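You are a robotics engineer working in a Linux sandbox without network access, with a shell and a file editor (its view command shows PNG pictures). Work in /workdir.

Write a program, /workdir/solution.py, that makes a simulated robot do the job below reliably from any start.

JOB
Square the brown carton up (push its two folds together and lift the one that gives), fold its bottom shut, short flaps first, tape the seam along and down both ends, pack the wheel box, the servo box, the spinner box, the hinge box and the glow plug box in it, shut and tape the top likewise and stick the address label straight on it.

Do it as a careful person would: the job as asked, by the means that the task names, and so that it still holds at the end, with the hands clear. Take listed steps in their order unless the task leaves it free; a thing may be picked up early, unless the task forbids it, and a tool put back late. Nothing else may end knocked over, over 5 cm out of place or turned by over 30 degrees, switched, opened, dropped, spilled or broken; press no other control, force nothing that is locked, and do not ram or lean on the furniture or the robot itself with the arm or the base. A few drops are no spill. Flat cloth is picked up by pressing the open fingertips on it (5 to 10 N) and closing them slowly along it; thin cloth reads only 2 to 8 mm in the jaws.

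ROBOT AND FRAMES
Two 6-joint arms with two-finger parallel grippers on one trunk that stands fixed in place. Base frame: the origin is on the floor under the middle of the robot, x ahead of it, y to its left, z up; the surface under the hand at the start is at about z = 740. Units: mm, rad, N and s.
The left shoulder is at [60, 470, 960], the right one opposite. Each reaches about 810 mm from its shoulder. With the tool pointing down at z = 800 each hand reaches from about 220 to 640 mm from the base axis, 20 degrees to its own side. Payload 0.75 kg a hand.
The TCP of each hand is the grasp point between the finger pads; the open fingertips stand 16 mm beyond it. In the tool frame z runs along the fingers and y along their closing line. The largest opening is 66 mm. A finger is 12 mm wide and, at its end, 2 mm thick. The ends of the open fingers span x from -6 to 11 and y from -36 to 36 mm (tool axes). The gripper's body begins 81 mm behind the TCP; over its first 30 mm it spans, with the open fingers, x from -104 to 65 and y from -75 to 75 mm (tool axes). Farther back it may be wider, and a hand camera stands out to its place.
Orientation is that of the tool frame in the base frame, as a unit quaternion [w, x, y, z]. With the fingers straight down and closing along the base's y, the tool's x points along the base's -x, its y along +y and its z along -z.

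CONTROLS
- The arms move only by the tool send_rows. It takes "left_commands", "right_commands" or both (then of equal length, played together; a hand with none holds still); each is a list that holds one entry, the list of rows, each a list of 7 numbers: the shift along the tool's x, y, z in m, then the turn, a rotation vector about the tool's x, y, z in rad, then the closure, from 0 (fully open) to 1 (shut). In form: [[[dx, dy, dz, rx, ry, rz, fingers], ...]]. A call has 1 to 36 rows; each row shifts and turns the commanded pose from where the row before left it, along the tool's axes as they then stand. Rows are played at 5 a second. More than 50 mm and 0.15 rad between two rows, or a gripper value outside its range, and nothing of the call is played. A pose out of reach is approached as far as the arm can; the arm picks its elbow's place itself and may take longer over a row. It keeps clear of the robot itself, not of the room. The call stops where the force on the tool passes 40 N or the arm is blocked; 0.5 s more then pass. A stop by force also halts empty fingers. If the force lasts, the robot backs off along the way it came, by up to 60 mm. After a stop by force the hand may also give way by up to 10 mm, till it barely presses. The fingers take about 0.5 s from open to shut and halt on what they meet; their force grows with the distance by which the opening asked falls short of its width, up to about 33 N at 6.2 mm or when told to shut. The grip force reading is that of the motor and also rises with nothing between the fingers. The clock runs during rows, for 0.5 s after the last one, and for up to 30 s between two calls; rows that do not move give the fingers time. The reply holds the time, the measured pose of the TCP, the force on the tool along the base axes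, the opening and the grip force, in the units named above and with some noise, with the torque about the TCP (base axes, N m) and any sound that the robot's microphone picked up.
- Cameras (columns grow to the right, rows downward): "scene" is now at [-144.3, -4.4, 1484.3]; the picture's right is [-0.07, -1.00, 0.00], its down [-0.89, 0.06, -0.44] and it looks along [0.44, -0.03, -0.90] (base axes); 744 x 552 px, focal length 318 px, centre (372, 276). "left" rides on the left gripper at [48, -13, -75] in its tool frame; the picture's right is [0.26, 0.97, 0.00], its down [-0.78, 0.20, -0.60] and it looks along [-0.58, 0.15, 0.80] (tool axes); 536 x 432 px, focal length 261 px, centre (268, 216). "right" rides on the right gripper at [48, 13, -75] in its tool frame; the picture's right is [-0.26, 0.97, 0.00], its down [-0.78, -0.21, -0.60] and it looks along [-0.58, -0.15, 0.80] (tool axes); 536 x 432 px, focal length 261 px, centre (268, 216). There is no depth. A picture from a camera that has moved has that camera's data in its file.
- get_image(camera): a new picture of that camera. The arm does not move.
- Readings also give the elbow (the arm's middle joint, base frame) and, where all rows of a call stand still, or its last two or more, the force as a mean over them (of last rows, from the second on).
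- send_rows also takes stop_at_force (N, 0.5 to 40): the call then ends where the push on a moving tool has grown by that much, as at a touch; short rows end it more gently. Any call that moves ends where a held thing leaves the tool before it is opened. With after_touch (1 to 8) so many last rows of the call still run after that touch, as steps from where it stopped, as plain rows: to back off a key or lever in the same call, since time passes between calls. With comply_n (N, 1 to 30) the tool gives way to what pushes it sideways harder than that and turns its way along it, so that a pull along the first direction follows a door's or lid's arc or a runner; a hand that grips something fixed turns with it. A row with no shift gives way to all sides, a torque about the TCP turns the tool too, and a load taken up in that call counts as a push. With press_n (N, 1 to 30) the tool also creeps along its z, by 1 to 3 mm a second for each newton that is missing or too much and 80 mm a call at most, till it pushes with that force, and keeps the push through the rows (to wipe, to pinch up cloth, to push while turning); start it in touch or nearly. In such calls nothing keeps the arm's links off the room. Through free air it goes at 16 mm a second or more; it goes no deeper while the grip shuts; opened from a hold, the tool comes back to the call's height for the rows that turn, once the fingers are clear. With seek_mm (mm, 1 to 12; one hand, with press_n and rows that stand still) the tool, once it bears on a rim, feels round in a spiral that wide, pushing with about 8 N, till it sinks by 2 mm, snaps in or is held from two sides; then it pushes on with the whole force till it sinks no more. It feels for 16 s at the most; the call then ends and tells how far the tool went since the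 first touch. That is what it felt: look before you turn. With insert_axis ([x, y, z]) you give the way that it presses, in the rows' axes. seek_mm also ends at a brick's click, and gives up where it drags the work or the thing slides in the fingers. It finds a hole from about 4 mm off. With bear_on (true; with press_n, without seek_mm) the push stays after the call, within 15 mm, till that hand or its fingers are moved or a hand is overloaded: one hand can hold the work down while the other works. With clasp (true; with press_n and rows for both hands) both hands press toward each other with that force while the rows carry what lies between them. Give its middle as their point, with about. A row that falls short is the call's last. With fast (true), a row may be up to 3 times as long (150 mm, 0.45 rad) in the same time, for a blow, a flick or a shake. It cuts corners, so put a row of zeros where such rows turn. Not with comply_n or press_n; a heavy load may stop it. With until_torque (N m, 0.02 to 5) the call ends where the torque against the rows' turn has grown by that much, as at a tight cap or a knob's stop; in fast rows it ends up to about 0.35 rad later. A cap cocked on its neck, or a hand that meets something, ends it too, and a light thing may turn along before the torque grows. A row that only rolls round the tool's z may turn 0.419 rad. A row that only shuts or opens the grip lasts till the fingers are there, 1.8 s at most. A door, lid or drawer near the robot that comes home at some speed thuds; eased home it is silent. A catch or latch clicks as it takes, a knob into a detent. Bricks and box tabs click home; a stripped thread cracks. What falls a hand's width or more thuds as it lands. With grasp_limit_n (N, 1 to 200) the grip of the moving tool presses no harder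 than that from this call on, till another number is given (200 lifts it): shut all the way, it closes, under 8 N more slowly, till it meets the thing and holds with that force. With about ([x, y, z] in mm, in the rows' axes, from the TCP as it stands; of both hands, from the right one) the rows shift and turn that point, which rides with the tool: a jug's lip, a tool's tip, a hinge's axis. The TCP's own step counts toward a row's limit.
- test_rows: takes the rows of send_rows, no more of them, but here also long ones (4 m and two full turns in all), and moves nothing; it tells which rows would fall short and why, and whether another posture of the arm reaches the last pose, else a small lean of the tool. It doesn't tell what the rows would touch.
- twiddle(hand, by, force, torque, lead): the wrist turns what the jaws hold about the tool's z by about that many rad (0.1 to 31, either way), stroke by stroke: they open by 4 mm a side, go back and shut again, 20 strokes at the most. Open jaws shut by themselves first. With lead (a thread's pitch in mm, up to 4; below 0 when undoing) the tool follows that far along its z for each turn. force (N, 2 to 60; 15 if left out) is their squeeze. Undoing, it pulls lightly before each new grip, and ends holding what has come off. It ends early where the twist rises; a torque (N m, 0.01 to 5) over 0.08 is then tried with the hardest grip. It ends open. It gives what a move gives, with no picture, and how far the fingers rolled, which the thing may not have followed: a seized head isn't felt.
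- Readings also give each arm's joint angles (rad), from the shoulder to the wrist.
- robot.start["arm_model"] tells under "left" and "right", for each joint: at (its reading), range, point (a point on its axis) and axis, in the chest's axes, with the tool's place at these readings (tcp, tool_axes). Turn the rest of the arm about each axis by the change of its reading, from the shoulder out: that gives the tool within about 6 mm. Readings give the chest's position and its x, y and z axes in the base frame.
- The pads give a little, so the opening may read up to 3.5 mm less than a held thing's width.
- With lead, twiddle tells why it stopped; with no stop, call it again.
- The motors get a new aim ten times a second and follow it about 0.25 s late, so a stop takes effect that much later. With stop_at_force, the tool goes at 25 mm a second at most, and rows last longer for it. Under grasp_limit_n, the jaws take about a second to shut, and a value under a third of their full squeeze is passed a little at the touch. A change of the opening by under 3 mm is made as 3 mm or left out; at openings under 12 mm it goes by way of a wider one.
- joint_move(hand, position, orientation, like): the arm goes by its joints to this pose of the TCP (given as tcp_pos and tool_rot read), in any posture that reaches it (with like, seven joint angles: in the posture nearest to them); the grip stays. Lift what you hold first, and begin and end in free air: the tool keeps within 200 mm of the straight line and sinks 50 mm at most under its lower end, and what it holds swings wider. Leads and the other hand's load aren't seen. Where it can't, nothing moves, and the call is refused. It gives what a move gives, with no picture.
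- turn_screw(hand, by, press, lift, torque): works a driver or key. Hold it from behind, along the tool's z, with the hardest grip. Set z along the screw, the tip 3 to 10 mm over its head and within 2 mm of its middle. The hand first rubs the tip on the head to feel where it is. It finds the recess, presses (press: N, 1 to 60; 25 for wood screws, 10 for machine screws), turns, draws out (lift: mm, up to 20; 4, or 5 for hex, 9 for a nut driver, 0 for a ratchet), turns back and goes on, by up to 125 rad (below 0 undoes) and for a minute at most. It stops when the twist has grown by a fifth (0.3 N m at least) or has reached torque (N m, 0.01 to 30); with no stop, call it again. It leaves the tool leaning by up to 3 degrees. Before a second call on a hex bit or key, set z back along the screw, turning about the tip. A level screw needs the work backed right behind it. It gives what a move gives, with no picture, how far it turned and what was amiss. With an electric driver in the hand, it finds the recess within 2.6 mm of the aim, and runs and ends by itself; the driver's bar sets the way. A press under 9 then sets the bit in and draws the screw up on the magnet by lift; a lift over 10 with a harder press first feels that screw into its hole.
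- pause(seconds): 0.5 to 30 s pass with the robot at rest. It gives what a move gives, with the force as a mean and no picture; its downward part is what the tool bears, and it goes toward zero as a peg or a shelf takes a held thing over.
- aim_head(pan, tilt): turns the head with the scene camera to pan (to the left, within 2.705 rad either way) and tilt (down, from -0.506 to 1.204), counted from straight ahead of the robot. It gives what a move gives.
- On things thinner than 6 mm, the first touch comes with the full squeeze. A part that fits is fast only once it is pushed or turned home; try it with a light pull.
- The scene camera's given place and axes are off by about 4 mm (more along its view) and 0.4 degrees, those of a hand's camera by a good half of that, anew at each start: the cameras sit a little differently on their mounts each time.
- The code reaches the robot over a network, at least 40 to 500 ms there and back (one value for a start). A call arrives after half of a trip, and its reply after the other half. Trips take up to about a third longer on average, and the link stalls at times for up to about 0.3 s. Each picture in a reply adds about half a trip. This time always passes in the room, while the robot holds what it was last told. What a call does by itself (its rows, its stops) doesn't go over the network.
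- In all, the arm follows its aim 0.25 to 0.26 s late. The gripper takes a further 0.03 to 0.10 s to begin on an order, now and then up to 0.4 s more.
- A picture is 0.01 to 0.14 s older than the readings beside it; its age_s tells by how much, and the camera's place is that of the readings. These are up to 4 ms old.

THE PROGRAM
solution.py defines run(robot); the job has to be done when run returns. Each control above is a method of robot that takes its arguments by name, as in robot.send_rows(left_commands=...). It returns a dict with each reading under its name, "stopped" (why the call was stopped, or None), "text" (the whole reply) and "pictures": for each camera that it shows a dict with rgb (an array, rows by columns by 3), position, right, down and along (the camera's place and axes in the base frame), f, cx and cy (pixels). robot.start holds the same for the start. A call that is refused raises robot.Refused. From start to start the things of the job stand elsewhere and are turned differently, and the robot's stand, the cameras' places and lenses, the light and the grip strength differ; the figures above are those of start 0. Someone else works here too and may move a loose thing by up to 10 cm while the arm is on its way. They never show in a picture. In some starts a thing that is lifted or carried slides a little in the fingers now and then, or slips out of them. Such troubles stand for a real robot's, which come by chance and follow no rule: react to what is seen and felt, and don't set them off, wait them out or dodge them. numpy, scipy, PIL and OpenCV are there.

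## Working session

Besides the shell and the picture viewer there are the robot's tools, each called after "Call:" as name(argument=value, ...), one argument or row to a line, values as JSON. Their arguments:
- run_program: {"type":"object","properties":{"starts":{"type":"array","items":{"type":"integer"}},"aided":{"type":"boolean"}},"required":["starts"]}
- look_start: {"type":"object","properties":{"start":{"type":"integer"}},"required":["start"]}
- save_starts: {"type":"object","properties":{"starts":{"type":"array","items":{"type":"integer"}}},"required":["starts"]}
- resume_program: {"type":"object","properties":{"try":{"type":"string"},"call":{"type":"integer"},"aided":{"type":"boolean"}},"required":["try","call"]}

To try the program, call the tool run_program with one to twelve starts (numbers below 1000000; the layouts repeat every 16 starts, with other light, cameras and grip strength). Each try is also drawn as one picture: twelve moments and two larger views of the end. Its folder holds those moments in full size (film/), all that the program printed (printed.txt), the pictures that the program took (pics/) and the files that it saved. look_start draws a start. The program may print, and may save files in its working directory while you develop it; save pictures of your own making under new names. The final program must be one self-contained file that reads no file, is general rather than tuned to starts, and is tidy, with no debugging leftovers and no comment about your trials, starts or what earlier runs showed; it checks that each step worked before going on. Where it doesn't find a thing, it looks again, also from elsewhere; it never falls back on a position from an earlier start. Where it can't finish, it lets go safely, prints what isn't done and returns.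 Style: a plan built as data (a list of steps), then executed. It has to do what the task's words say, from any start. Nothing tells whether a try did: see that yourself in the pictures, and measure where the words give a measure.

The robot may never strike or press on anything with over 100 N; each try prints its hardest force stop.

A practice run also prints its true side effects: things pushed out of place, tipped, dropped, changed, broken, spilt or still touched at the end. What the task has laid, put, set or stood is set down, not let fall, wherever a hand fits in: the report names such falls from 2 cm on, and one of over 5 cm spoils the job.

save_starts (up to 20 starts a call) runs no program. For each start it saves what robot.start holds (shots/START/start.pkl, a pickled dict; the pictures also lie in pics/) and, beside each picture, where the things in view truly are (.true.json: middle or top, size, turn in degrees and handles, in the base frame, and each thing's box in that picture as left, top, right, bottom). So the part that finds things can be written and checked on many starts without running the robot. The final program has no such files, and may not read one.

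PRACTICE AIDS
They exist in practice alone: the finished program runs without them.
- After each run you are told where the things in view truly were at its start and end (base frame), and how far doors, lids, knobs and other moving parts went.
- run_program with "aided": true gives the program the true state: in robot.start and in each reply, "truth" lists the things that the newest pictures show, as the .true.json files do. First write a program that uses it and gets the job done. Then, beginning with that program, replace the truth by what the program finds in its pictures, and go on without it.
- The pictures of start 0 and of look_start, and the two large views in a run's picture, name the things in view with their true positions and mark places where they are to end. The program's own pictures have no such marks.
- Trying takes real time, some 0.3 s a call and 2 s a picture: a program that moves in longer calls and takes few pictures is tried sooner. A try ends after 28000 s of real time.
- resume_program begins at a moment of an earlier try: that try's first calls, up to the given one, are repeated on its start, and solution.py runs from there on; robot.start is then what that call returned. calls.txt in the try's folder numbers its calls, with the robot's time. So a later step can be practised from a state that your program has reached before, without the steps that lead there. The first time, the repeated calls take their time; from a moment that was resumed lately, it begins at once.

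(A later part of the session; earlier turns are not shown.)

```bash
cd /workdir && cat src/60_tape.py
```

```text
# ---------------------------------------------------------------- taping

GUN_BALLS = np.array([(-45, 0, 0, 20), (-15, 0, 0, 20), (15, 0, 0, 20), (50, 0, 0, 24), (131, 27, 0, 58),
                      (180, 0, 0, 36), (210, -18, 0, 32), (235, -30, 0, 28)], float)

# The roller's way in the carton's frame: along the seam, height, and the gun's forward lean in degrees.
# It lies inside the carton by as much as the soft arm needs to press the tape on.
UP_THE_END = [(-160, 20, 0), (-138, -11, 0), (-122, -11, 0), (-104, -11, 0), (-104, -11, 0), (-104, 20, 0), (-104, 36, 0)]
ONTO_THE_TOP = [(-104, 52, 0), (-104, 52, 0), (-95, 52, 3), (-75, 51, 10), (-50, 51, 15)]
ALONG_THE_SEAM = [(0, 51, 20), (50, 51, 25), (90, 52, 30), (108, 54, 35), (130, 64, 45), (146, 76, 62), (142, 70, 68)]
DOWN_THE_END = [(134, 47, 68), (102, 47, 68), (102, 47, 68), (100, 24, 68), (100, 4, 68), (100, -14, 68)]
CUTTING = [(112, -14, 55), (122, -14, 40), (135, -14, 32), (165, -14, 32), (190, 24, 20), (170, 90, 20)]

# Where the tape has to show.
SEAM_SPOTS = grid(range(-95, 96, 19), [0], LONG_HINGE + CARD)
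END_SPOTS = np.array([(LENGTH / 2 + CARD, 0, LONG_HINGE - depth) for depth in (9, 18, 27)])


def gun_at(frame, along, height, lean):
    return frame @ tool_at(vec(along, 0, height), np.column_stack([-Z, -X, Y]) @ rot_z(rad(lean)), ROLLER)


def gun_ready(carton):
    """Where the gun hangs nose down beside the carton."""
    return gun_at(carton.base, -160, 215, 0)


def strip(carton, keys):
    """The gun's poses along part of a strip. The top's strip ends where the bottom's begins. Low down the gun leans
    less, to keep the hand above the robot's stand."""
    keys = [(along, max(height, 7) if carton.stance == 'upright' else height, lean) for along, height, lean in keys]
    return [gun_at(carton.frame, along, height,
                   min(lean, np.interp(carton.frame[2, 3] + height - BENCH, (38, 95), (57, 68))))
            for along, height, lean in keys]


def raising(cell, roll, swivel):
    """The gun's poses as it is tipped up on its nose, so that it does not twist in the fingers, and then lifted.
    A little roll and swivel at the outset lead the wrist past its limits."""
    end, yaw, nose = gun_ready(cell.carton), yaw_of(cell.gun[:3, 0]), apply(cell.gun, NOSE)
    poses = [tool_at(nose - 54 * share * heading(yaw),
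                     rot_z(yaw + share * rad(swivel)) @ rot_y(share * PI / 4) @ rot_x(rad(roll) * (1 - share ** 2)), NOSE)
             for share in np.linspace(0, 1, 4)]
    yaw += rad(swivel)
    first, last, turn = apply(poses[-1], HELD_AT), apply(end, HELD_AT), (yaw_of(end[:3, 2]) - yaw) % (2 * PI)
    for share, dip, rise in ((0, 53, 0.3), (0.15, 58, 0.6), (0.3, 65, 0.9), (0.45, 70, 1), (0.6, 75, 1), (0.8, 85, 1),
                             (1, 90, 1)):
        place = first + (last - first) * (share ** 1.5, share ** 1.5, rise)
        poses.append(tool_at(place, rot_z(yaw + share * turn) @ rot_y(rad(dip)), HELD_AT))
    return poses


def gun_grasp(tilt):
    return tool_at(HELD_AT - 19 * Z, tool_axes((np.sin(rad(tilt)), 0, -np.cos(rad(tilt))), y=-Y), 17 * Z)


@motion('right', 50, ('gun handle', 'gun head', 'carton'), tilt=(30, 37, 23), roll=(0, 5, 9), swivel=(10, 30))
def work_with_the_gun(cell, _, tilt, roll, swivel):
    """From where the hand looks at the gun, where it grasps it, how it lifts it, and a sketch of the taping."""
    keys = UP_THE_END[1::4] + ONTO_THE_TOP[::4] + ALONG_THE_SEAM[3::3] + DOWN_THE_END[1::4] + CUTTING[2:]
    run = [gun @ gun_grasp(tilt) for gun in raising(cell, roll, swivel) + strip(cell.carton, keys)]
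    return [shifted(run[0], cell.gun[:3, :3] @ by) for by in ((-50, -15, 125), (-5, -roll, 60))] + run


def take_gun(cell):
    arm = cell.right

    def gun_stays():
        before = cell.gun
        cell.gun = find_gun(cell.look(arm), (before @ pose(ROLL_MIDDLE), (120, 120)))
        if cell.gun is None:
            cell.gun = before
            cell.see_gun()
        distance, angle = gap(before, cell.gun)
        return distance < 20 and angle < 0.15

    cell.see_gun()
    way = cell.approach(work_with_the_gun, gun_stays)[arm]
    cell.move({arm: way.run[1]})
    cell.settle(arm)
    cell.move({arm: way.run[2]}, speed=90, dwell=1)
    cell.pinch('handle', {arm: 22}, 5)
    home = cell.supposing(gun=cell.gun_place).weigh(
        work_with_the_gun._replace(options=choices(tilt=[way.option['tilt']], roll=(0, 5, 9), swivel=(10, 30))))[1]
    arm.hold('tape gun', gun_grasp(way.option['tilt']), GUN_BALLS, (home[arm] if home else way).run[12:0:-1])
    cell.move({arm: way.run[3:13]}, speed=[100] * 3 + [150] * 7)
    cell.make_sure_of(arm)


def holds_gun(cell):
    return cell.right.held == 'tape gun'


@motion('left', FULL_OPENING, tilt=(50, 42, 34), facing=(1, -1))
def hold_on_both_flaps(cell, _, tilt, facing):
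    axes = tool_axes(-Z - np.tan(rad(tilt)) * X, y=facing * Y)
    return [cell.carton.frame @ tool_at(vec(55, 0, z), axes, TIP - 8.5 * facing * X) for z in (112, 87, 26)]


@motion('left', 0, lean=(0.6, 0.9, 1.2))
def hold_beside_the_seam(cell, _, lean):
    axes = tool_axes((-lean, 1, -1), x=Y)
    return [cell.carton.frame @ tool_at(vec(30, -56, z), axes, TIP - 8.5 * X) for z in (100, 34)]


def tape_seam(cell):
    """The left hand holds the flaps shut while the gun runs up one end, along the seam and down the other end."""
    left, right = cell.arms

    def roll(keys, speed=35, lift=0):
        cell.move({right: [shifted(gun, lift * Z) @ right.grasp for gun in strip(cell.carton, keys)]}, speed)

    if not right.held:
        take_gun(cell)
    holding = cell.approach(hold_on_both_flaps)
    cell.move(legs(holding, 1), speed=50)
    cell.carton = with_flaps(cell.carton, LONG, 90)
    cell.move({right: gun_ready(cell.carton) @ right.grasp})
    roll(UP_THE_END[:1], 120)
    cell.settle(right)
    roll(UP_THE_END[1:] + ONTO_THE_TOP, [70] + [35] * 10)
    cell.move({left: shifted(left.goal, vec(0, 20, 60))})
    holding = cell.choose(hold_beside_the_seam)
    cell.swing(holding, {left: 0})
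    cell.move(legs(holding, 1), speed=50)
    roll(ALONG_THE_SEAM, 45)
    sag = apply(right.goal @ inverse(right.grasp), ROLLER)[2] - apply(right.at @ inverse(right.grasp), ROLLER)[2]
    roll(DOWN_THE_END + CUTTING[:-1], [35] * 9 + [60] * 2, sag)
    cell.move(legs(holding, 0, 1))
    cell.park(left)
    roll(CUTTING[-1:], 150)
    cell.move({right: gun_ready(cell.carton) @ right.grasp})
    cell.make_sure_of(right)


def shows_tape(view, carton, spots):
    """Whether tape shows, by its stronger colour, at those of some spots on the carton that are in view."""
    on, beside = (np.mean([view.at(apply(carton.frame, spots + y * Y), view.saturation) for y in offsets], 0)
                  for offsets in ((-9, 9), (-48, 48)))
    seen = view.sees(apply(carton.frame, spots))
    log('   tape', (on / beside * 100 * seen).astype(int))
    return seen.any() and (on > 1.2 * beside)[seen].all()


def is_taped(cell):
    """Whether the head sees tape all along the seam and down the end that faces it."""
    return shows_tape(carton=cell.see_carton(), view=cell.look(), spots=np.vstack([SEAM_SPOTS, END_SPOTS]))


def hidden_end_is_taped(cell):
    arm, frame = cell.right, cell.carton.frame
    spots = END_SPOTS * (-1, 1, 1)
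    target, eyes = apply(frame, spots[1]), apply(frame, [(-250, 70, 130), (-230, 100, 160), (-215, 130, 200)])
    if not cell.visit({arm: [cell.camera_at(arm, eye, target, yaw_of(target - eye) + roll)
                             for eye in eyes for roll in (0, 0.6, -0.6)]}, {arm: FULL_OPENING}):
        raise Trouble("no way is found to look at the carton's hidden end")
    return shows_tape(cell.look(arm), cell.carton, spots)


def mend_tape(cell):
    """Tapes once more, if a first look has found the hidden end bare."""
    if cell.attempt:
        tape_seam(cell)
        return_gun(cell)


def return_gun(cell):
    if not cell.right.held and not gun_is_back(cell):
        take_gun(cell)
    if cell.right.held:
        cell.put_back(cell.right)
    cell.park(cell.right)


def gun_is_back(cell):
    if cell.right.held:
        return False
    cell.see_gun()
    distance, angle = gap(cell.gun_place, cell.gun)
    return distance < 35 and angle < rad(20)
```

```bash
cd /workdir && cat src/20_sight.py src/30_finders.py
```

```text
# ---------------------------------------------------------------- pictures

class View:
    """A picture, where its camera truly was, and what stood in its way: balls (centres, radii) and boxes."""

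    def __init__(self, picture, arm=None, balls=(np.zeros((0, 3)), np.zeros(0)), screens=(STAND,)):
        self.rgb = np.asarray(picture['rgb'], np.float32)
        self.focal, self.middle = picture['f'], vec(picture['cx'], picture['cy'])
        axes = Rotation.from_matrix(np.column_stack([picture['right'], picture['down'], picture['along']]))
        self.pose = self.told = pose(picture['position'], axes.as_matrix())
        self.arm, self.balls, self.screens = arm, balls, screens
        self.doubtful = np.zeros(self.rgb.shape[:2], np.float32)
        if arm:
            self.joints = arm.joints.copy()
            self.residue = inverse(arm.ideal(arm.joints)) @ arm.read_pose
            self.mount = inverse(arm.read_pose) @ self.told
            self.pose = self.placed(arm.errors)

    def placed(self, errors):
        """The camera's pose under a guess at its errors (those of its arm, if it rides on one)."""
        if not self.arm:
            return self.told @ pose(errors[:3], rot(errors[3:]))
        mount = pose(self.mount[:3, 3] + errors[12:15], rot(errors[15:18]) @ self.mount[:3, :3])
        return self.arm.true(self.joints, errors) @ self.residue @ mount

    @property
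    def eye(self):
        return self.pose[:3, 3]

    def project(self, points, camera=None):
        local = apply(inverse(self.pose if camera is None else camera), points)
        return local[..., :2] / np.maximum(local[..., 2:], 1) * self.focal + self.middle

    def onto(self, pixel, height):
        """The point at some height that shows in a pixel."""
        ray = self.pose[:3, :3] @ np.r_[(pixel - self.middle) / self.focal, 1]
        return self.eye + ray * (height - self.eye[2]) / ray[2]

    def sees(self, points, margin=4):
        """Which points lie inside the picture and are not hidden."""
        pixels = self.project(points)
        inside = ((pixels > margin) & (pixels < vec(*self.rgb.shape[1::-1]) - margin)).all(-1)
        centres, radii = self.balls[0] - self.eye, self.balls[1]
        far = norm(points - self.eye, axis=-1, keepdims=True)
        depth = (points - self.eye) / far @ centres.T
        square = (centres ** 2).sum(1)
        blocked = (depth > 0) & (depth < far) & (square - depth ** 2 < radii ** 2) & (square > 2 * radii ** 2)
        return inside & ~blocked.any(-1) & ~self.screened(points) & (self.sample(pixels, self.doubtful) < 0.5)

    def screened(self, points):
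        hidden = np.zeros(points.shape[:-1], bool)
        for frame, half in self.screens:
            eye = apply(inverse(frame), self.eye)
            rays = apply(inverse(frame), points) - eye + 1e-9
            low, high = (-half - 3 - eye) / rays, (half + 3 - eye) / rays
            enter, leave = np.minimum(low, high).max(-1), np.maximum(low, high).min(-1)
            hidden |= (enter < leave) & (enter > 0) & (enter < 1)
        return hidden

    def sample(self, pixels, image):
        """The image's values at an array of pixel places; zero outside it."""
        places = np.float32(np.clip(pixels - 0.5, -9, 9999)).reshape(1, -1, 2)
        parts = [cv2.remap(image, places[:, i:i + 30000], None, cv2.INTER_LINEAR)[0]
                 for i in range(0, places.shape[1], 30000)]
        return np.concatenate(parts or [image[0, :0]]).reshape(pixels.shape[:-1] + image.shape[2:])

    def at(self, points, image):
        return self.sample(self.project(points), image)

    def covered_by(self, solids, margin=0):
        """1 for the pixels on which convex solids fall, or within some pixels of them."""
        mask = np.zeros(self.rgb.shape[:2], np.uint8)
        for pixels in np.clip(self.project(solids), -5000, 5000):
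            cv2.fillConvexPoly(mask, cv2.convexHull(np.int32(pixels)), 1)
        return cv2.dilate(mask, np.ones((2 * margin + 1,) * 2, np.uint8))

    def profiles(self, pixels, normals, offsets, image):
        """The image along short lines through the pixels, smoothed a little across them."""
        lines = pixels[:, None] + normals[:, None] * offsets[..., None]
        return sum(self.sample(lines + k * normals[:, None, ::-1] * (1, -1), image) for k in (-1, 0, 1)) / 3

    def balance(self, grey):
        """Works out colour measures, given the colour that the bare bench has in this camera."""
        red, green, blue = np.moveaxis(cv2.GaussianBlur(self.rgb, (0, 0), 0.6) / np.float32(grey), 2, 0)
        self.light = (red + green + blue) / 3
        a, b = red - (green + blue) / 2, 0.866 * (green - blue)
        self.hue, self.saturation = deg(np.arctan2(b, a)), np.hypot(a, b) / (self.light + 0.08)
        return self

    def tint(self, hue, spread, low, high):
        """0 to 1 for each pixel: how far its saturation goes from low to high, if it is near a hue (degrees)."""
        off = np.abs(wrap(self.hue - hue, 360))
        return np.float32(ramp(self.saturation, low, high) * ramp(off, 1.3 * spread, 0.7 * spread))


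def ramp(values, low, high):
    return np.clip((values - low) / (high - low), 0, 1)


def peaks(scores, offsets):
    """For each row of scores, the offset of its peak and the score there (zero if the peak is at an end)."""
    rows, best = np.arange(len(scores)), scores.argmax(1)
    k = np.clip(best, 1, len(offsets) - 2)
    a, b, c = (scores[rows, k + d] for d in (-1, 0, 1))
    share = np.clip(0.5 * (a - c) / np.minimum(a - 2 * b + c, -1e-6), -1, 1)
    return offsets[k] + share * (offsets[1] - offsets[0]), np.where(best == k, b, 0)


def grid(xs, ys, z=0):
    return np.array([(x, y, z) for x in xs for y in ys], float)


def on_bench(x, y, yaw):
    return pose((x, y, BENCH), rot_z(yaw))


def plan_of(frame):
    return vec(*frame[:2, 3], yaw_of(frame[:3, 0]))


# ---------------------------------------------------------------- fitting shapes to pictures
# A shape is an array of convex solids, each given by its corners.

SIGNS = np.array([(x, y, z) for x in (-1, 1) for y in (-1, 1) for z in (-1, 1)], float)


def cuboid(low, high):
    return (vec(*high) + low + SIGNS * (vec(*high) - low)) / 2


def outline(view, shape, count=150):
    """Points along a shape's outline, as weights on its corners, and the outward normals in the picture."""
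    pixels = view.project(shape).reshape(-1, 2)
    hulls = [k * len(solid) + cv2.convexHull(np.float32(solid), returnPoints=False).ravel()
             for k, solid in enumerate(pixels.reshape(len(shape), -1, 2))]
    starts, ends = np.concatenate(hulls), np.concatenate([np.roll(hull, -1) for hull in hulls])
    runs = pixels[ends] - pixels[starts]
    lengths = norm(runs, axis=1) + 1e-9
    normals = runs[:, ::-1] * (1, -1) / lengths[:, None]
    spacing = max(1.5, cv2.arcLength(cv2.convexHull(np.float32(pixels)), True) / count)
    counts = np.round(lengths / spacing).astype(int)
    edge = np.repeat(np.arange(len(counts)), counts)
    share = np.concatenate([(np.arange(n) + 0.5) / max(n, 1) for n in counts])
    weights = np.zeros((len(edge), len(pixels)))
    weights[np.arange(len(edge)), starts[edge]], weights[np.arange(len(edge)), ends[edge]] = 1 - share, share
    beside = view.project(weights @ shape.reshape(-1, 3)) + 0.2 * normals[edge]
    beyond = beside @ normals.T - (pixels[starts] * normals).sum(1)
    firsts = np.cumsum([0] + [len(hull) for hull in hulls[:-1]])
    free = (np.maximum.reduceat(beyond, firsts, axis=1) > 0).all(1)
    return weights[free], normals[edge][free]


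def search(view, image, shape, frame, reach, yaws, step):
    """Shifts (by up to reach) and turns a shape's frame to where the image best shows it. Returns frame and score."""
    steps = np.arange(-reach, reach + 1e-6, step)
    shifts = grid(steps, steps)
    best = frame, 0
    for yaw in yaws:
        trial = turned(frame, yaw * Z, frame[:3, 3])
        weights, normals = outline(view, apply(trial, shape), 70)
        points = weights @ apply(trial, shape).reshape(-1, 3)
        out = 1.2 * step * normals @ view.pose[:3, :2].T
        places = points + shifts[:, None]
        falls = view.at(places - out, image) - view.at(places + out, image)
        scores = (falls * ~view.screened(places + out)).mean(1) if len(points) else np.zeros(1)
        if scores.max() > best[1]:
            best = shifted(trial, shifts[scores.argmax()]), scores.max()
    return best


def edges_in(image):
    """A marker that finds where an image falls off near a shape's outline."""
    def mark(view, shape, reach):
        weights, normals = outline(view, shape)
        seen = view.sees(weights @ shape.reshape(-1, 3))
        weights, normals = weights[seen], normals[seen]
        if not seen.any():
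            return weights, normals, normals, 0
        pixels = view.project(weights @ shape.reshape(-1, 3))
        offsets = np.arange(-reach - 2.5, reach + 2.51, 0.5)
        kernel = np.float32([[1, 2, 3, 3, 2, 0, -2, -3, -3, -2, -1]]) / 11
        falls = cv2.filter2D(view.profiles(pixels, normals, offsets, image), -1, kernel)[:, 5:-5]
        shift, fall = peaks(falls - 0.1 * (offsets[5:-5] / reach) ** 2, offsets[5:-5])
        pixels = pixels + normals * shift[:, None]
        inner, outer = (view.sample(pixels + k * normals, view.light) for k in (-3, 3))
        found = (fall > 0.25) & (inner > 0) & (outer > 0)
        return weights[found], normals[found], pixels[found], seen.sum()
    return mark


def adjust(sights, model, guess, spread, reaches):
    """Fits values so that shapes match pictures. A sight is a view and a marker; model(values) gives a camera pose
    and a shape for each. Returns the values and, for each sight, how many marks agree and how many were in sight."""
    steps = np.zeros(len(guess))
    for reach in reaches:
        marks = []
        for (view, marker), (camera, shape) in zip(sights, model(guess + steps * spread)):
            view.pose = camera
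            marks.append(marker(view, shape, reach))

        def misses(trial):
            placed = model(guess + trial * spread)
            return [((view.project(weights @ shape.reshape(-1, 3), camera) - pixels) * normals).sum(1)
                    for (view, _), (camera, shape), (weights, normals, pixels, _) in zip(sights, placed, marks)]

        def softened(trial):
            miss, scale = np.concatenate(misses(trial)), max(0.8, reach / 5)
            return np.r_[np.sign(miss) * scale * np.sqrt(np.log1p((miss / scale) ** 2)), 1.5 * trial]

        steps = least_squares(softened, steps, max_nfev=6).x
    return guess + steps * spread, np.array([((np.abs(miss) < 1.5).sum(), mark[3])
                                             for miss, mark in zip(misses(steps), marks)])


def fit(pictures, shape, guess, spread, reaches=(8, 5, 3, 3)):
    """Fits the values of a shape to (view, image) pairs. Returns them and the share of its outline borne out."""
    def model(values):
        solids = shape(values)
        return [(view.pose, solids) for view, _ in pictures]

    sights = [(view, edges_in(image)) for view, image in pictures]
    values, counts = adjust(sights, model, vec(*guess), vec(*spread), reaches)
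    return values, counts[:, 0].sum() / max(30, counts[:, 1].sum())


# ---------------------------------------------------------------- the carton
# Its frame lies in the middle of the walls: x along the seam, z toward the flaps that are worked on.

LENGTH, WIDTH, CARD = 220.0, 150.0, 3.5
LONG_HINGE, SHORT_HINGE, FLAP = 51.0, 47.0, 75.0
LYING = np.column_stack([Y, -Z, -X])
FLAT = rad(2)


def carton_shape(corner=PI / 2, upper=(0, 0, 0, 0), lower=(0, 0, 0, 0)):
    """Walls and flaps (on the sides +y, -x, -y, +x), each flap folded inward by its angle."""
    long, short = LENGTH * X, WIDTH * heading(corner)
    corners = np.array([long + short, short - long, -long - short, long - short]) / 2
    slabs = []
    for k in range(4):
        a, b = corners[k], corners[(k + 1) % 4]
        along, hinge = unit(b - a), SHORT_HINGE if k % 2 else LONG_HINGE
        out = vec(along[1], -along[0], 0)
        slabs.append((a - hinge * Z, b - a, 2 * hinge * Z, CARD * out))
        for up, angle in ((Z, upper[k]), (-Z, lower[k])):
            c, s = np.cos(angle), np.sin(angle)
            slabs.append((a + hinge * up + 2 * along, b - a - 4 * along, FLAP * (c * up - s * out),
                          CARD * (c * out + s * up)))
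    slabs = np.array(slabs)
    return slabs[:, :1] + (SIGNS + 1) / 2 @ slabs[:, 1:]


def lying(x, y, yaw, corner):
    """The frame of the carton as it lies on its front wall, bottom flaps toward the robot."""
    return on_bench(x, y, yaw) @ pose((CARD + WIDTH / 2 * np.sin(corner)) * Z, LYING)


def cardlike(view):
    return view.tint(35, 22, 0.08, 0.3) * np.float32(ramp(view.saturation, 0.92, 0.72))


class Carton:
    """A state of the carton: its stance ('lying', 'bottom up' or 'upright'), its place (x, y, yaw), the angle at its
    corners, and how far the flaps at its upper end are folded inward."""

    def __init__(self, stance, plan, corner=PI / 2, flaps=(0, 0, 0, 0)):
        self.stance, self.plan, self.corner, self.flaps = stance, vec(*plan), corner, vec(*flaps)
        self.base = on_bench(*plan)
        height = LONG_HINGE + (1 if stance == 'upright' else FLAP)
        self.frame = lying(*plan, corner) if stance == 'lying' else shifted(self.base, height * Z)
        self.solids = carton_shape(corner, flaps, [PI / 2 if stance == 'upright' else 0] * 4)
        self.shape = apply(self.frame, self.solids)
        self.support = 0

    def but(self, **changes):
        return Carton(**{'stance': self.stance, 'plan': self.plan, 'corner': self.corner, 'flaps': self.flaps, **changes})

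    @property
    def bounds(self):
        return block(self.solids.min((0, 1)), self.solids.max((0, 1)), self.frame)

    def fitted(self, view):
        """The like state that fits a picture best, with the share of its outline that the picture bears out."""
        def state(values):
            return Carton(self.stance, values[:3], values[3], values[4:])

        give = [0.002] * 5 if self.corner <= FLAT else [0.15] + [0.03] * 4 if self.stance == 'lying' else [0.08] + [0.25] * 4
        values, support = fit([(view, cardlike(view))], lambda v: state(v).shape,
                              np.r_[self.plan, self.corner, self.flaps], [15, 15, 0.15] + give, (10, 6, 4, 3))
        found = state(values).but(corner=self.corner) if self.corner <= FLAT else state(values)
        found.support = support
        return found

    def sought(self, view):
        """The same, for a carton that may have been moved."""
        rough, _ = search(view, cv2.blur(cardlike(view), (5, 5)), apply(inverse(self.base), self.shape), self.base,
                          140, rad(np.arange(-48, 49, 6)), 7)
        return self.but(plan=plan_of(rough)).fitted(view)


def find_carton(view, likely):
    """The carton's state in a picture, given the states that it is likely to be in, or None."""
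    found = max((guess.fitted(view) for guess in likely), key=lambda state: state.support)
    if found.support < 0.75:
        found = max([found] + [guess.sought(view) for guess in likely], key=lambda state: state.support)
    return found if found.support > 0.6 else None


# ---------------------------------------------------------------- the mat, by which all cameras are calibrated

MAT_HALF, LINE_HALF = vec(142, 207, 0), vec(140.7, 205.7, 0)
MAT = cuboid(-MAT_HALF, MAT_HALF)[None]
LINE = np.vstack([grid((-1, 1), np.linspace(-0.96, 0.96, 44)), grid(np.linspace(-0.95, 0.95, 30), (-1, 1))])
ARM_ERRORS = np.r_[0.02, 0.015, 0.015, 0.05, 0.04, 0.04, [4] * 3, [0.004] * 3, [2] * 3, [0.003] * 3]
HEAD_ERRORS = vec(4, 4, 7, 0.006, 0.006, 0.006)


def bluish(view):
    return view.tint(215, 40, 0.1, 0.3)


def white_line(view, points, reach):
    """A marker that finds the mat's white line near the points where it is expected."""
    inward = -np.trunc(LINE) @ rot_z(yaw_of(points[1] - points[0]) - PI / 2).T
    pixels = view.project(points)
    runs = view.project(points + np.cross(inward, Z)) - pixels
    normals = runs[:, ::-1] * (1, -1) / (norm(runs, axis=1, keepdims=True) + 1e-9)
    scale = ((view.project(points + inward) - pixels) * normals).sum(1, keepdims=True)
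    normals, beside = normals * np.sign(scale), np.maximum(2, 2.5 * np.abs(scale))
    offsets = np.arange(-reach, reach + 0.1, 0.5)
    on, inner, outer = (view.profiles(pixels, normals, offsets + k * beside, view.light) for k in (0, 1, -1))
    on_mat = view.profiles(pixels, normals, offsets + 1.6 * beside, bluish(view)) > 0.5
    shift, height = peaks((2 * on - inner - outer) / (on + 0.05) * on_mat * (on > np.maximum(inner, outer)), offsets)
    seen = view.sees(points, -reach)
    found = (height > 0.15) & seen
    return np.eye(len(points))[found], normals[found], (pixels + normals * shift[:, None])[found], seen.sum()


def bench_grey(views):
    """The colour of the bare bench in some views of one camera."""
    spots = grid(range(250, 600, 12), range(-650, 500, 12), BENCH)
    colours = np.vstack([view.at(spots, view.rgb)[view.sees(spots)] for view in views])
    colours = colours[np.ptp(colours, axis=1) < 0.2 * colours.mean(1)]
    if len(colours) < 30:
        raise Trouble('a camera does not see the bench')
    light = colours.mean(1)
    return colours[(light >= np.percentile(light, 45)) & (light <= np.percentile(light, 75))].mean(0)


def find_mat(view):
    """The mat's rough frame in a picture of the head camera."""
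    covered = np.maximum(bluish(view), 0.5 * cardlike(view))
    rough, _ = search(view, cv2.blur(covered, (5, 5)), MAT, on_bench(440, -80, 0), 220, rad(np.arange(-12, 13, 3)), 7)
    plan, support = fit([(view, bluish(view))], lambda p: apply(on_bench(*p), MAT), plan_of(rough), (30, 30, 0.1))
    if support < 0.15:
        raise Trouble('the packing mat is not to be seen')
    return on_bench(*plan)


def calibrate(views, mat, flat):
    """Fits the errors of all cameras and both arms so that the mat's line and the flat carton fall where the views
    show them. Returns the mat's frame, the errors by camera, and by camera how many marks agree."""
    shape, names = carton_shape(FLAT), [view.arm.side if view.arm else 'scene' for view in views]

    def split(values):
        return {'scene': values[6:12], 'left': values[12:30], 'right': values[30:]}

    def model(values):
        line, carton = apply(on_bench(*values[:3]), LINE * LINE_HALF), apply(lying(*values[3:6], FLAT), shape)
        cameras = [view.placed(split(values)[name]) for view, name in zip(views, names)]
        return [(camera, part) for camera in cameras for part in (line, carton)]

    sights = [(view, marker) for view in views for marker in (white_line, edges_in(cardlike(view)))]
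    values, counts = adjust(sights, model, np.r_[plan_of(mat), flat, np.zeros(42)],
                            np.r_[[10, 10, 0.02] * 2, HEAD_ERRORS, ARM_ERRORS, ARM_ERRORS], (32, 20, 10, 5, 3))
    agreeing = {name: counts[np.repeat(names, 2) == name, 0].sum() for name in set(names)}
    return on_bench(*values[:3]), split(values), agreeing
# ---------------------------------------------------------------- the boxes, the tape gun and the label

BOXES = {'hinge box': (vec(58, 40, 20), 45), 'glow plug box': (vec(56, 36, 22), 3), 'wheel box': (vec(92, 50, 26), 138),
         'servo box': (vec(62, 45, 30), 223), 'spinner box': (vec(56, 42, 40), 20)}  # size and hue

# The gun's frame lies in its handle: x toward the roller, y toward the roll, z up as it lies on the bench.
ROLL_MIDDLE, ROLLER, NOSE, HELD_AT = vec(131, 27.3, 0), vec(237, -32, 0), vec(245, -34, -29), vec(50, 0, 0)
RIM = np.array([heading(a) for a in np.arange(32) * PI / 16])
TAPE = np.array([np.vstack([rim - 25 * Z, rim + 23 * Z])  # on the roll, and from there round the roller
                 for rim in (ROLL_MIDDLE + 53.3 * RIM, np.vstack([ROLLER + 11 * RIM[1:], (178, 53, 0)]))])
HANDLE = np.array([[(x, s * y, k * z) for x in (-56, 70) for s in (1, -1) for k in (1, -1)
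                    for y, z in ((10.5, 11.4), (6.5, 16.4))]])
GUN_HEIGHT = 29.0

# The label's frame lies in its middle, x toward its printed header.
LABEL_HALF, FEEDER_HEIGHT = vec(57, 38, 0), 74.0
LABEL_WHITE = cuboid((-57, -38, 0), (42.5, 38, 0))[None]
FEEDER = cuboid((-24, -58, -FEEDER_HEIGHT), (84, 58, -1.5))[None]


def densest(view, image, region, height, blur):
    """Where in a region (frame, half sizes) an image is fullest at some height over the bench, and how full."""
    frame, half = region
    xs, ys = (np.arange(-h, h + 1, 3) for h in half)
    points = apply(frame, grid(xs, ys)).reshape(len(xs), len(ys), 3) * (1, 1, 0) + (BENCH + height) * Z
    plan = cv2.GaussianBlur(view.at(points, image) * view.sees(points), (0, 0), blur / 3)
    return points.reshape(-1, 3)[plan.argmax()], plan.max()


def filled(view, image, middle, radius):
    """The convex patch that the image's marks span within some distance of a point, and its middle at that height."""
    patch = np.zeros(image.shape, np.uint8)
    size = view.focal * radius / ((middle - view.eye) @ view.pose[:3, 2])
    cv2.circle(patch, view.project(middle).astype(int).tolist(), int(size), 1, -1)
    _, parts, stats, _ = cv2.connectedComponentsWithStats(patch * (image > 0.5))
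    areas = stats[1:, cv2.CC_STAT_AREA]
    patch[:] = 0
    if len(areas):
        large = np.isin(parts, 1 + np.flatnonzero(areas > 0.1 * areas.max()))
        cv2.fillConvexPoly(patch, cv2.convexHull(cv2.findNonZero(np.uint8(large))), 1)
        middle = view.onto(np.argwhere(patch).mean(0)[::-1] + 0.5, middle[2])
    return cv2.GaussianBlur(np.float32(patch), (0, 0), 0.7), middle


def find_box(view, name, region, mat):
    """A box's frame on the bench and its size as it lies (length, width, height), or None."""
    size, hue = BOXES[name]
    image = view.tint(hue, 8, 0.28, 0.42) if hue < 90 else view.tint(hue, 20, 0.18, 0.3)
    if hue > 200:
        on_mat = (view.covered_by(apply(mat, MAT * 1.04), 4) > 0) & (image > 0.5)
        if on_mat.any():
            image[on_mat & (view.saturation < 1.45 * min(np.median(view.saturation[on_mat]), 0.45))] = 0
    middle, fullness = densest(view, image, region, size[2] * 0.7, 14)
    if fullness < 0.12:
        return None
    middle = filled(view, image, middle, 0.8 * norm(size))[1]
    image, middle = filled(view, image, middle, 0.5 * norm(size) + 18)
    results = []
    for order, handicap in (((0, 1, 2), 0), ((0, 2, 1), 0.15), ((1, 2, 0), 0.15)):
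        lie = size[list(order)]
        shape = cuboid(lie * (-0.5, -0.5, 0), lie * (0.5, 0.5, 1))[None]
        rough, _ = search(view, image, shape, on_bench(*middle[:2], 0), 21, rad(np.arange(0, 180, 10)), 3)
        plan, support = fit([(view, image)], lambda p: apply(on_bench(*p), shape), plan_of(rough), (10, 10, 0.2), (6, 3))
        results.append((support - handicap, on_bench(*plan), lie))
        if results[0][0] > 0.75:
            break
    support, frame, lie = max(results, key=lambda result: result[0])
    return (frame, lie) if support > 0.45 else None


def lies_inside(view, name, carton):
    """Whether a box shows in the open carton. Those that are near the card's hue have a stronger colour than it."""
    size, hue = BOXES[name]
    floor = apply(carton.base, grid(range(-100, 101, 5), range(-65, 66, 5), 10))
    card = np.median(view.at(floor, view.saturation)[view.at(floor, cardlike(view)) > 0.5])
    image = view.tint(hue, 8, 1.25 * card, 1.45 * card) if hue < 90 else view.tint(hue, 20, 0.18, 0.3)
    return densest(view, image * (view.light > 0.25), (carton.base, (96, 62)), size[2] + 5, 14)[1] > 0.15


def gun_sights(view):
    return [(view, edges_in(view.tint(31, 9, 0.5, 0.75))), (view, edges_in(view.tint(217, 18, 0.15, 0.4)))]


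def find_gun(view, region):
    """The frame of the tape gun as it lies on the bench, or None."""
    hub, fullness = densest(view, view.tint(217, 18, 0.45, 0.65), region, 52, 24)
    if fullness < 0.4:
        return None
    blue, yaws = view.tint(217, 18, 0.2, 0.4), rad(np.arange(-180, 180, 3))
    frames = [tool_at(hub - 23 * Z, rot_z(yaw), ROLL_MIDDLE) for yaw in yaws]
    spine = np.array([apply(frame, grid(range(-40, 61, 5), [0], 14)) for frame in frames])
    rough = plan_of(frames[np.argmax((view.at(spine, blue) * view.sees(spine)).sum(1))])

    def model(plan):
        frame = shifted(on_bench(*plan), GUN_HEIGHT * Z)
        return [(view.pose, apply(frame, TAPE[:1])), (view.pose, apply(frame, HANDLE))]

    plan, counts = adjust(gun_sights(view), model, rough, vec(20, 20, 0.1), (16, 8, 4, 3) if view.arm else (5, 3, 2))
    if (counts[:, 0] < np.maximum(0.35 * counts[:, 1], 12)).any():
        return None
    return shifted(on_bench(*plan), GUN_HEIGHT * Z)


def find_held_gun(view, frame):
    """The frame of the tape gun in the hand, given where it would be had it not slid or twisted, or None."""
    def placed(values):
        return frame @ pose(HELD_AT + values[:3], rot_y(values[3])) @ pose(-HELD_AT)

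    def model(values):
        return [(view.pose, apply(placed(values), part)) for part in (TAPE, HANDLE)]

    fits = (adjust(gun_sights(view), model, vec(0, 0, 0, twist), vec(1.5, 3, 8, 0.1), (8, 4, 3))
            for twist in rad([0, -9, 9, -18, 18]))
    values, counts = max(fits, key=lambda found: found[1][:, 0].sum())
    return placed(values) if counts[0, 0] > max(0.5 * counts[0, 1], 40) else None


def whitish(view):
    return np.float32(ramp(view.light, 1.05, 1.55) * ramp(view.saturation, 0.3, 0.2))


def find_label(view, region):
    """The frame of the label as it lies on its feeder, or None."""
    dark, white = np.float32(ramp(view.light, 0.9, 0.6)), whitish(view)
    size = int(view.focal * 16 / norm(region[0][:3, 3] - view.eye)) // 2 * 2 + 1
    white = cv2.morphologyEx(white, cv2.MORPH_CLOSE, np.ones((size, size), np.uint8))
    middle, fullness = densest(view, white, region, FEEDER_HEIGHT, 24)
    if fullness < 0.5:
        return None
    rough, _ = search(view, white, LABEL_WHITE, pose(middle), 36, rad(np.arange(-36, 37, 4)), 3)

    def model(plan):
        frame = shifted(on_bench(*plan), FEEDER_HEIGHT * Z)
        return [(view.pose, apply(frame, LABEL_WHITE)), (view.pose, apply(frame, FEEDER))]

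    sights = [(view, edges_in(white)), (view, edges_in(dark))]
    plan, counts = adjust(sights, model, plan_of(rough), vec(10, 10, 0.1), (8, 4, 3) if view.arm else (4, 2))
    return shifted(on_bench(*plan), FEEDER_HEIGHT * Z) if counts[0, 0] > max(0.6 * counts[0, 1], 20) else None
```

```bash
cd /workdir && cat src/40_cell.py src/90_plan.py
```

```text
# ---------------------------------------------------------------- the robot with what it knows of the bench

HEAD_PAN, HEAD_TILT = -0.1, 0.9
FRONT_EDGE, LEFT_EDGE, LEAFLET_FOOT = -170, 595, 145  # in the mat's frame

# From where (x, y, z) a hand's camera looks at which point (x, y) of the mat, y toward the arm's own side, and
# the camera's roll in degrees. They differ so that every joint's zero shows.
OUTLOOKS = [(-110, 150, 290, 30, 50, -160), (-180, 330, 310, -90, 200, -140), (-40, 340, 230, -90, 90, -70),
            (-170, 190, 240, -10, 80, -50), (-130, 190, 280, -40, 190, 50), (-110, 120, 300, -50, 30, 80),
            (-170, 350, 270, 10, 200, 70), (-30, 380, 280, 10, 30, 120)]


class Cell(Body):
    """Looks for the things of the job and remembers where they are."""

    def __init__(self, robot):
        super().__init__(robot)
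        self.mounts = {arm: View(robot.start['pictures'][arm.side], arm).mount for arm in self.arms}
        self.head_errors = np.zeros(6)
        self.greys = {}
        self.doubtful = self.mat = self.carton = self.gun = self.gun_place = self.label = self.label_on_top = None
        self.boxes = {}  # those on the bench: frame and size as they lie
        self.attempt = 0  # how often the present step has failed

    @property
    def taping_place(self):
        """Where the right arm can run the gun over the carton, clear of the leaflet and of the bench's front edge."""
        return vec(np.clip(380, self.mat[0, 3] - 85, self.mat[0, 3] - 20), -90, rad(135))

    @property
    def packing_place(self):
        """Where the left arm can reach all over the carton's floor."""
        x, shoulder = np.clip(355, self.mat[0, 3] - 85, self.mat[0, 3] - 20), self.left.shoulder
        return vec(x, shoulder[1] - np.sqrt(540 ** 2 - (x - shoulder[0]) ** 2), rad(67))

    def leaflet(self, thickness):
        return block((0, -210, 0), (thickness, 210, 320), self.mat @ pose((LEAFLET_FOOT, 20, 0), rot_y(0.42)))

    def surroundings(self):
        known = super().surroundings()
        if self.mat is not None:
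            known['leaflet'] = self.leaflet(80)
            known['wall'] = block((275, -1500, 0), (600, 1500, 1500), self.mat)
            known['side table'] = block((-400, -1400, 0), (300, -660, 110), self.mat)
        if self.carton:
            known['carton'] = self.carton.bounds
        if self.gun is not None and self.right.held != 'tape gun':
            known['gun handle'] = block((-58, -12, -GUN_HEIGHT), (80, 12, 18), self.gun)
            known['gun head'] = block((76, -46, -GUN_HEIGHT), (250, 82, 27), self.gun)
        if self.label is not None:
            known['feeder'] = block(FEEDER[0, 0], FEEDER[0, -1], self.label)
            known['label'] = block(-LABEL_HALF - Z, LABEL_HALF + Z, self.label)
        for name, (frame, lie) in self.boxes.items():
            if name != self.left.held:
                known[name] = block(lie * (-0.5, -0.5, 0), lie * (0.5, 0.5, 1), frame)
        return known

    def look(self, arm=None):
        """A view from an arm's camera, or from the head."""
        camera, self.trail = arm.side if arm else 'scene', []
        picture = self.call('get_image', camera=camera)['pictures'][camera]
        centres, radii = zip(*(each.balls(each.joints) for each in self.arms))
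        view = View(picture, arm, (np.vstack(centres), np.concatenate(radii)))
        if self.mat is not None:
            view.screens = (STAND, self.leaflet(20))
        if not arm:
            view.pose = view.placed(self.head_errors)
            view.doubtful = view.doubtful if self.doubtful is None else self.doubtful
        return view.balance(self.greys[camera]) if camera in self.greys else view

    def camera_at(self, arm, eye, target, roll):
        """The tool pose from which the hand's camera looks at a target."""
        return pose(eye, tool_axes(target - eye, y=heading(roll))) @ inverse(self.mounts[arm])

    def park(self, *arms):
        """Takes empty hands up and to the sides, out of the head's view of the bench."""
        spots = {arm: [pose((330, -arm.sign * 420, 1080), tool_axes(-Z, x=x)) for x in (-X, arm.sign * Y, X)]
                 for arm in arms or self.arms if not arm.held and gap(arm.goal, pose((330, -arm.sign * 420, 1080)))[0] > 5}
        self.visit(spots)

    def hands_are_clear(self):
        return all(not arm.held and min(self.gaps(arm, arm.joints[None], None, self.obstacles(), ()).values()) > 30
                   for arm in self.arms)

    def find(self, name, finder, arm, near):
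        """What a finder makes of the head's view; failing that, with the hands out of the way; failing that, of an
        arm's views from several sides of a point."""
        def views():
            yield self.look()
            self.park()
            yield self.look()
            toward = yaw_of(arm.shoulder - near)
            for turn in (0, 0.8, -0.8):
                eye = near + 130 * heading(toward + turn) + 300 * Z
                if not arm.held and self.visit({arm: [self.camera_at(arm, eye, near, toward + turn + roll)
                                                      for roll in (PI, 2, -2, 0)]}, {arm: FULL_OPENING}):
                    yield self.look(arm)

        for view in views():
            found = finder(view)
            if found is not None:
                return found
        raise Trouble(f'the {name} is not to be seen')

    def see_carton(self, *others):
        """Finds the carton, which is about as it is taken to be, or in one of some other states."""
        self.carton = self.find('carton', lambda view: find_carton(view, (self.carton, *others)),
                                self.right, self.carton.base[:3, 3])
        return self.carton

    def carton_stays(self):
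        """Whether the carton is still where it was last seen; if not, it is found again."""
        seen = self.carton.fitted(self.look())
        distance, angle = gap(seen.frame, self.carton.frame)
        if seen.support > 0.55 and distance < 7 and angle < 0.07:
            return True
        self.park()
        self.see_carton()
        return False

    def box_in(self, view, name, region):
        if self.carton:
            view.doubtful = np.maximum(view.doubtful, view.covered_by(self.carton.shape, 3))
        return find_box(view, name, region, self.mat)

    def see_box(self, name, view=None):
        region = self.mat @ pose((60, 200, 0)), (260, 420)
        self.boxes[name] = (view and self.box_in(view, name, region)) or self.find(
            name, lambda seen: self.box_in(seen, name, region), self.left, apply(self.mat, (0, 380, 0)))

    def see_gun(self):
        def anywhere(view):
            found = (find_gun(view, (self.mat @ pose((60, y, 0)), (230, 170))) for y in (-440, -600, -250, -60))
            return next((frame for frame in found if frame is not None), None)

        self.gun = self.find('tape gun', anywhere, self.right, apply(self.mat, (90, -440, 0)))

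    def see_label(self):
        region = self.mat @ pose((120, -320, 0)), (170, 100)
        self.label = self.find('label', lambda view: find_label(view, region), self.right, region[0][:3, 3])

    def approach(self, action, stays=None, **details):
        """Swings to the start of the best ways and looks whether the thing to be handled (the carton, unless another
        look is given) stays where it was. Plans anew if not. Returns the ways, with their runs brought up to date."""
        for _ in range(3):
            ways, self.trail = self.choose(action, **details), []
            self.swing(ways, dict.fromkeys(ways, action.width))
            if (stays or self.carton_stays)():
                return {arm: way._replace(run=action.make(self, arm, **way.option)) for arm, way in ways.items()}
        raise Trouble(f'the {action.touched[0]} keeps turning up elsewhere')


def survey(cell):
    """Finds the mat and the flat carton, and calibrates the cameras and arms by them."""
    for arm in cell.arms:
        cell.anchor(arm)
    cell.call('aim_head', pan=HEAD_PAN, tilt=HEAD_TILT)
    cell.park()
    scene = cell.look()
    cell.greys['scene'] = bench_grey([scene])
    cell.mat = find_mat(scene.balance(cell.greys['scene']))
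    cell.carton = Carton('lying', plan_of(cell.mat), FLAT)
    if cell.carton.sought(scene).support < 0.5:
        raise Trouble('the flat carton is not to be seen')
    cell.carton = cell.carton.sought(scene)
    views = []
    for x, y, z, to_x, to_y, roll in OUTLOOKS:
        x = max(x, 235 - cell.mat[0, 3])  # nearer than that, a hand would meet its own shoulder
        spots = {arm: [cell.camera_at(arm, apply(cell.mat, (x, -arm.sign * y, z)),
                                      apply(cell.mat, (to_x, -arm.sign * to_y, 0)), -arm.sign * rad(roll))]
                 for arm in cell.arms}
        views += [cell.look(arm) for arm in cell.visit(spots)]
    for arm in cell.arms:
        cell.greys[arm.side] = bench_grey([view for view in views if view.arm is arm])
    views = [scene] + [view.balance(cell.greys[view.arm.side]) for view in views]
    cell.mat, errors, agreeing = calibrate(views, cell.mat, cell.carton.plan)
    if agreeing['scene'] < 80 or min(agreeing[arm.side] for arm in cell.arms) < 400:
        raise Trouble('the cameras do not agree on the mat')
    cell.head_errors = errors['scene']
    for arm in cell.arms:
        arm.errors = errors[arm.side]
    cell.park()


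def find_things(cell):
    """Finds the things of the job, and notes what else looks like card to the head."""
    scene = cell.look()
    cell.see_carton()
    for name in BOXES:
        cell.see_box(name, scene)
    cell.see_gun()
    cell.gun_place = cell.gun
    cell.see_label()
    drawings = (cardlike(scene) > 0.3) & (scene.covered_by(cell.carton.shape, 4) == 0)
    drawings &= scene.covered_by(apply(cell.leaflet(20)[0], SIGNS * cell.leaflet(20)[1])[None]) > 0
    cell.doubtful = np.float32(cv2.dilate(np.uint8(drawings), np.ones((7, 7), np.uint8)))
# ---------------------------------------------------------------- the plan

Step = namedtuple('Step', 'name act check details needed', defaults=[(), True])
TRIES = 3


def closing(end, deepest, hold):
    return [Step(f'fold the short {end} flaps', fold_short_flaps, short_flaps_are_in, (deepest, hold)),
            Step(f'fold the long {end} flaps', fold_long_flaps, long_flaps_are_in),
            Step(f'take the tape gun for the {end}', take_gun, holds_gun),
            Step(f'tape the {end}', tape_seam, is_taped),
            Step(f'put the tape gun back after the {end}', return_gun, gun_is_back, needed=False),
            Step(f"make sure of the {end} tape's hidden end", mend_tape, hidden_end_is_taped)]


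PLAN = [Step('survey the bench', survey, lambda cell: cell.head_errors.any()),
        Step('find the things', find_things, lambda cell: cell.doubtful is not None),
        Step('make room for the carton', make_room, has_room),
        Step('square the carton up', square_up, is_squared),
        Step('stand it bottom up', stand_up, is_stood_up),
        *closing('bottom', 172, 6),
        Step('turn the carton over', turn_over, is_upright),
        Step('spread its long flaps', spread_long_flaps, long_flaps_are_out),
        *(Step(f'pack the {name}', pack, is_packed, (name,)) for name in SLOTS),
        Step('bring the carton back for taping', bring_to_taping, is_at_taping),
        *closing('top', 155, 20),
        Step('take the label', take_label, holds_label),
        Step('stick it on', stick_label, label_is_on),
        Step('take the hands clear', Cell.park, Cell.hands_are_clear)]


def carry_out(cell, step):
    """Does a step and checks it, a few times if need be. Returns what was amiss in the end, or None."""
    for cell.attempt in range(TRIES):
        amiss = 'it has not worked'
        try:
            try:
                step.act(cell, *step.details)
            except Trouble as trouble:
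                amiss = str(trouble)
                if isinstance(trouble, Mishap):
                    cell.retrace()
                elif isinstance(trouble, Slip):
                    cell.withdraw()
            if step.check(cell, *step.details):
                return None
        except Trouble as trouble:
            amiss = str(trouble)
    return amiss


def let_go(cell):
    """Puts back what the hands hold and takes them clear, as far as that can be done."""
    for arm in cell.arms:
        try:
            if arm.held:
                cell.put_back(arm)
            cell.park(arm)
        except Trouble as trouble:
            print(f'The {arm.side} hand could not be taken clear: {trouble}.')


def run(robot):
    cell = Cell(robot)
    for number, step in enumerate(PLAN):
        amiss = carry_out(cell, step)
        if amiss:
            let_go(cell)
            print(f'Could not {step.name}: {amiss}.')
        if amiss and (step.needed or any(arm.held for arm in cell.arms)):
            print('Not done:', '; '.join(step.name for step in PLAN[number:]))
            return
```

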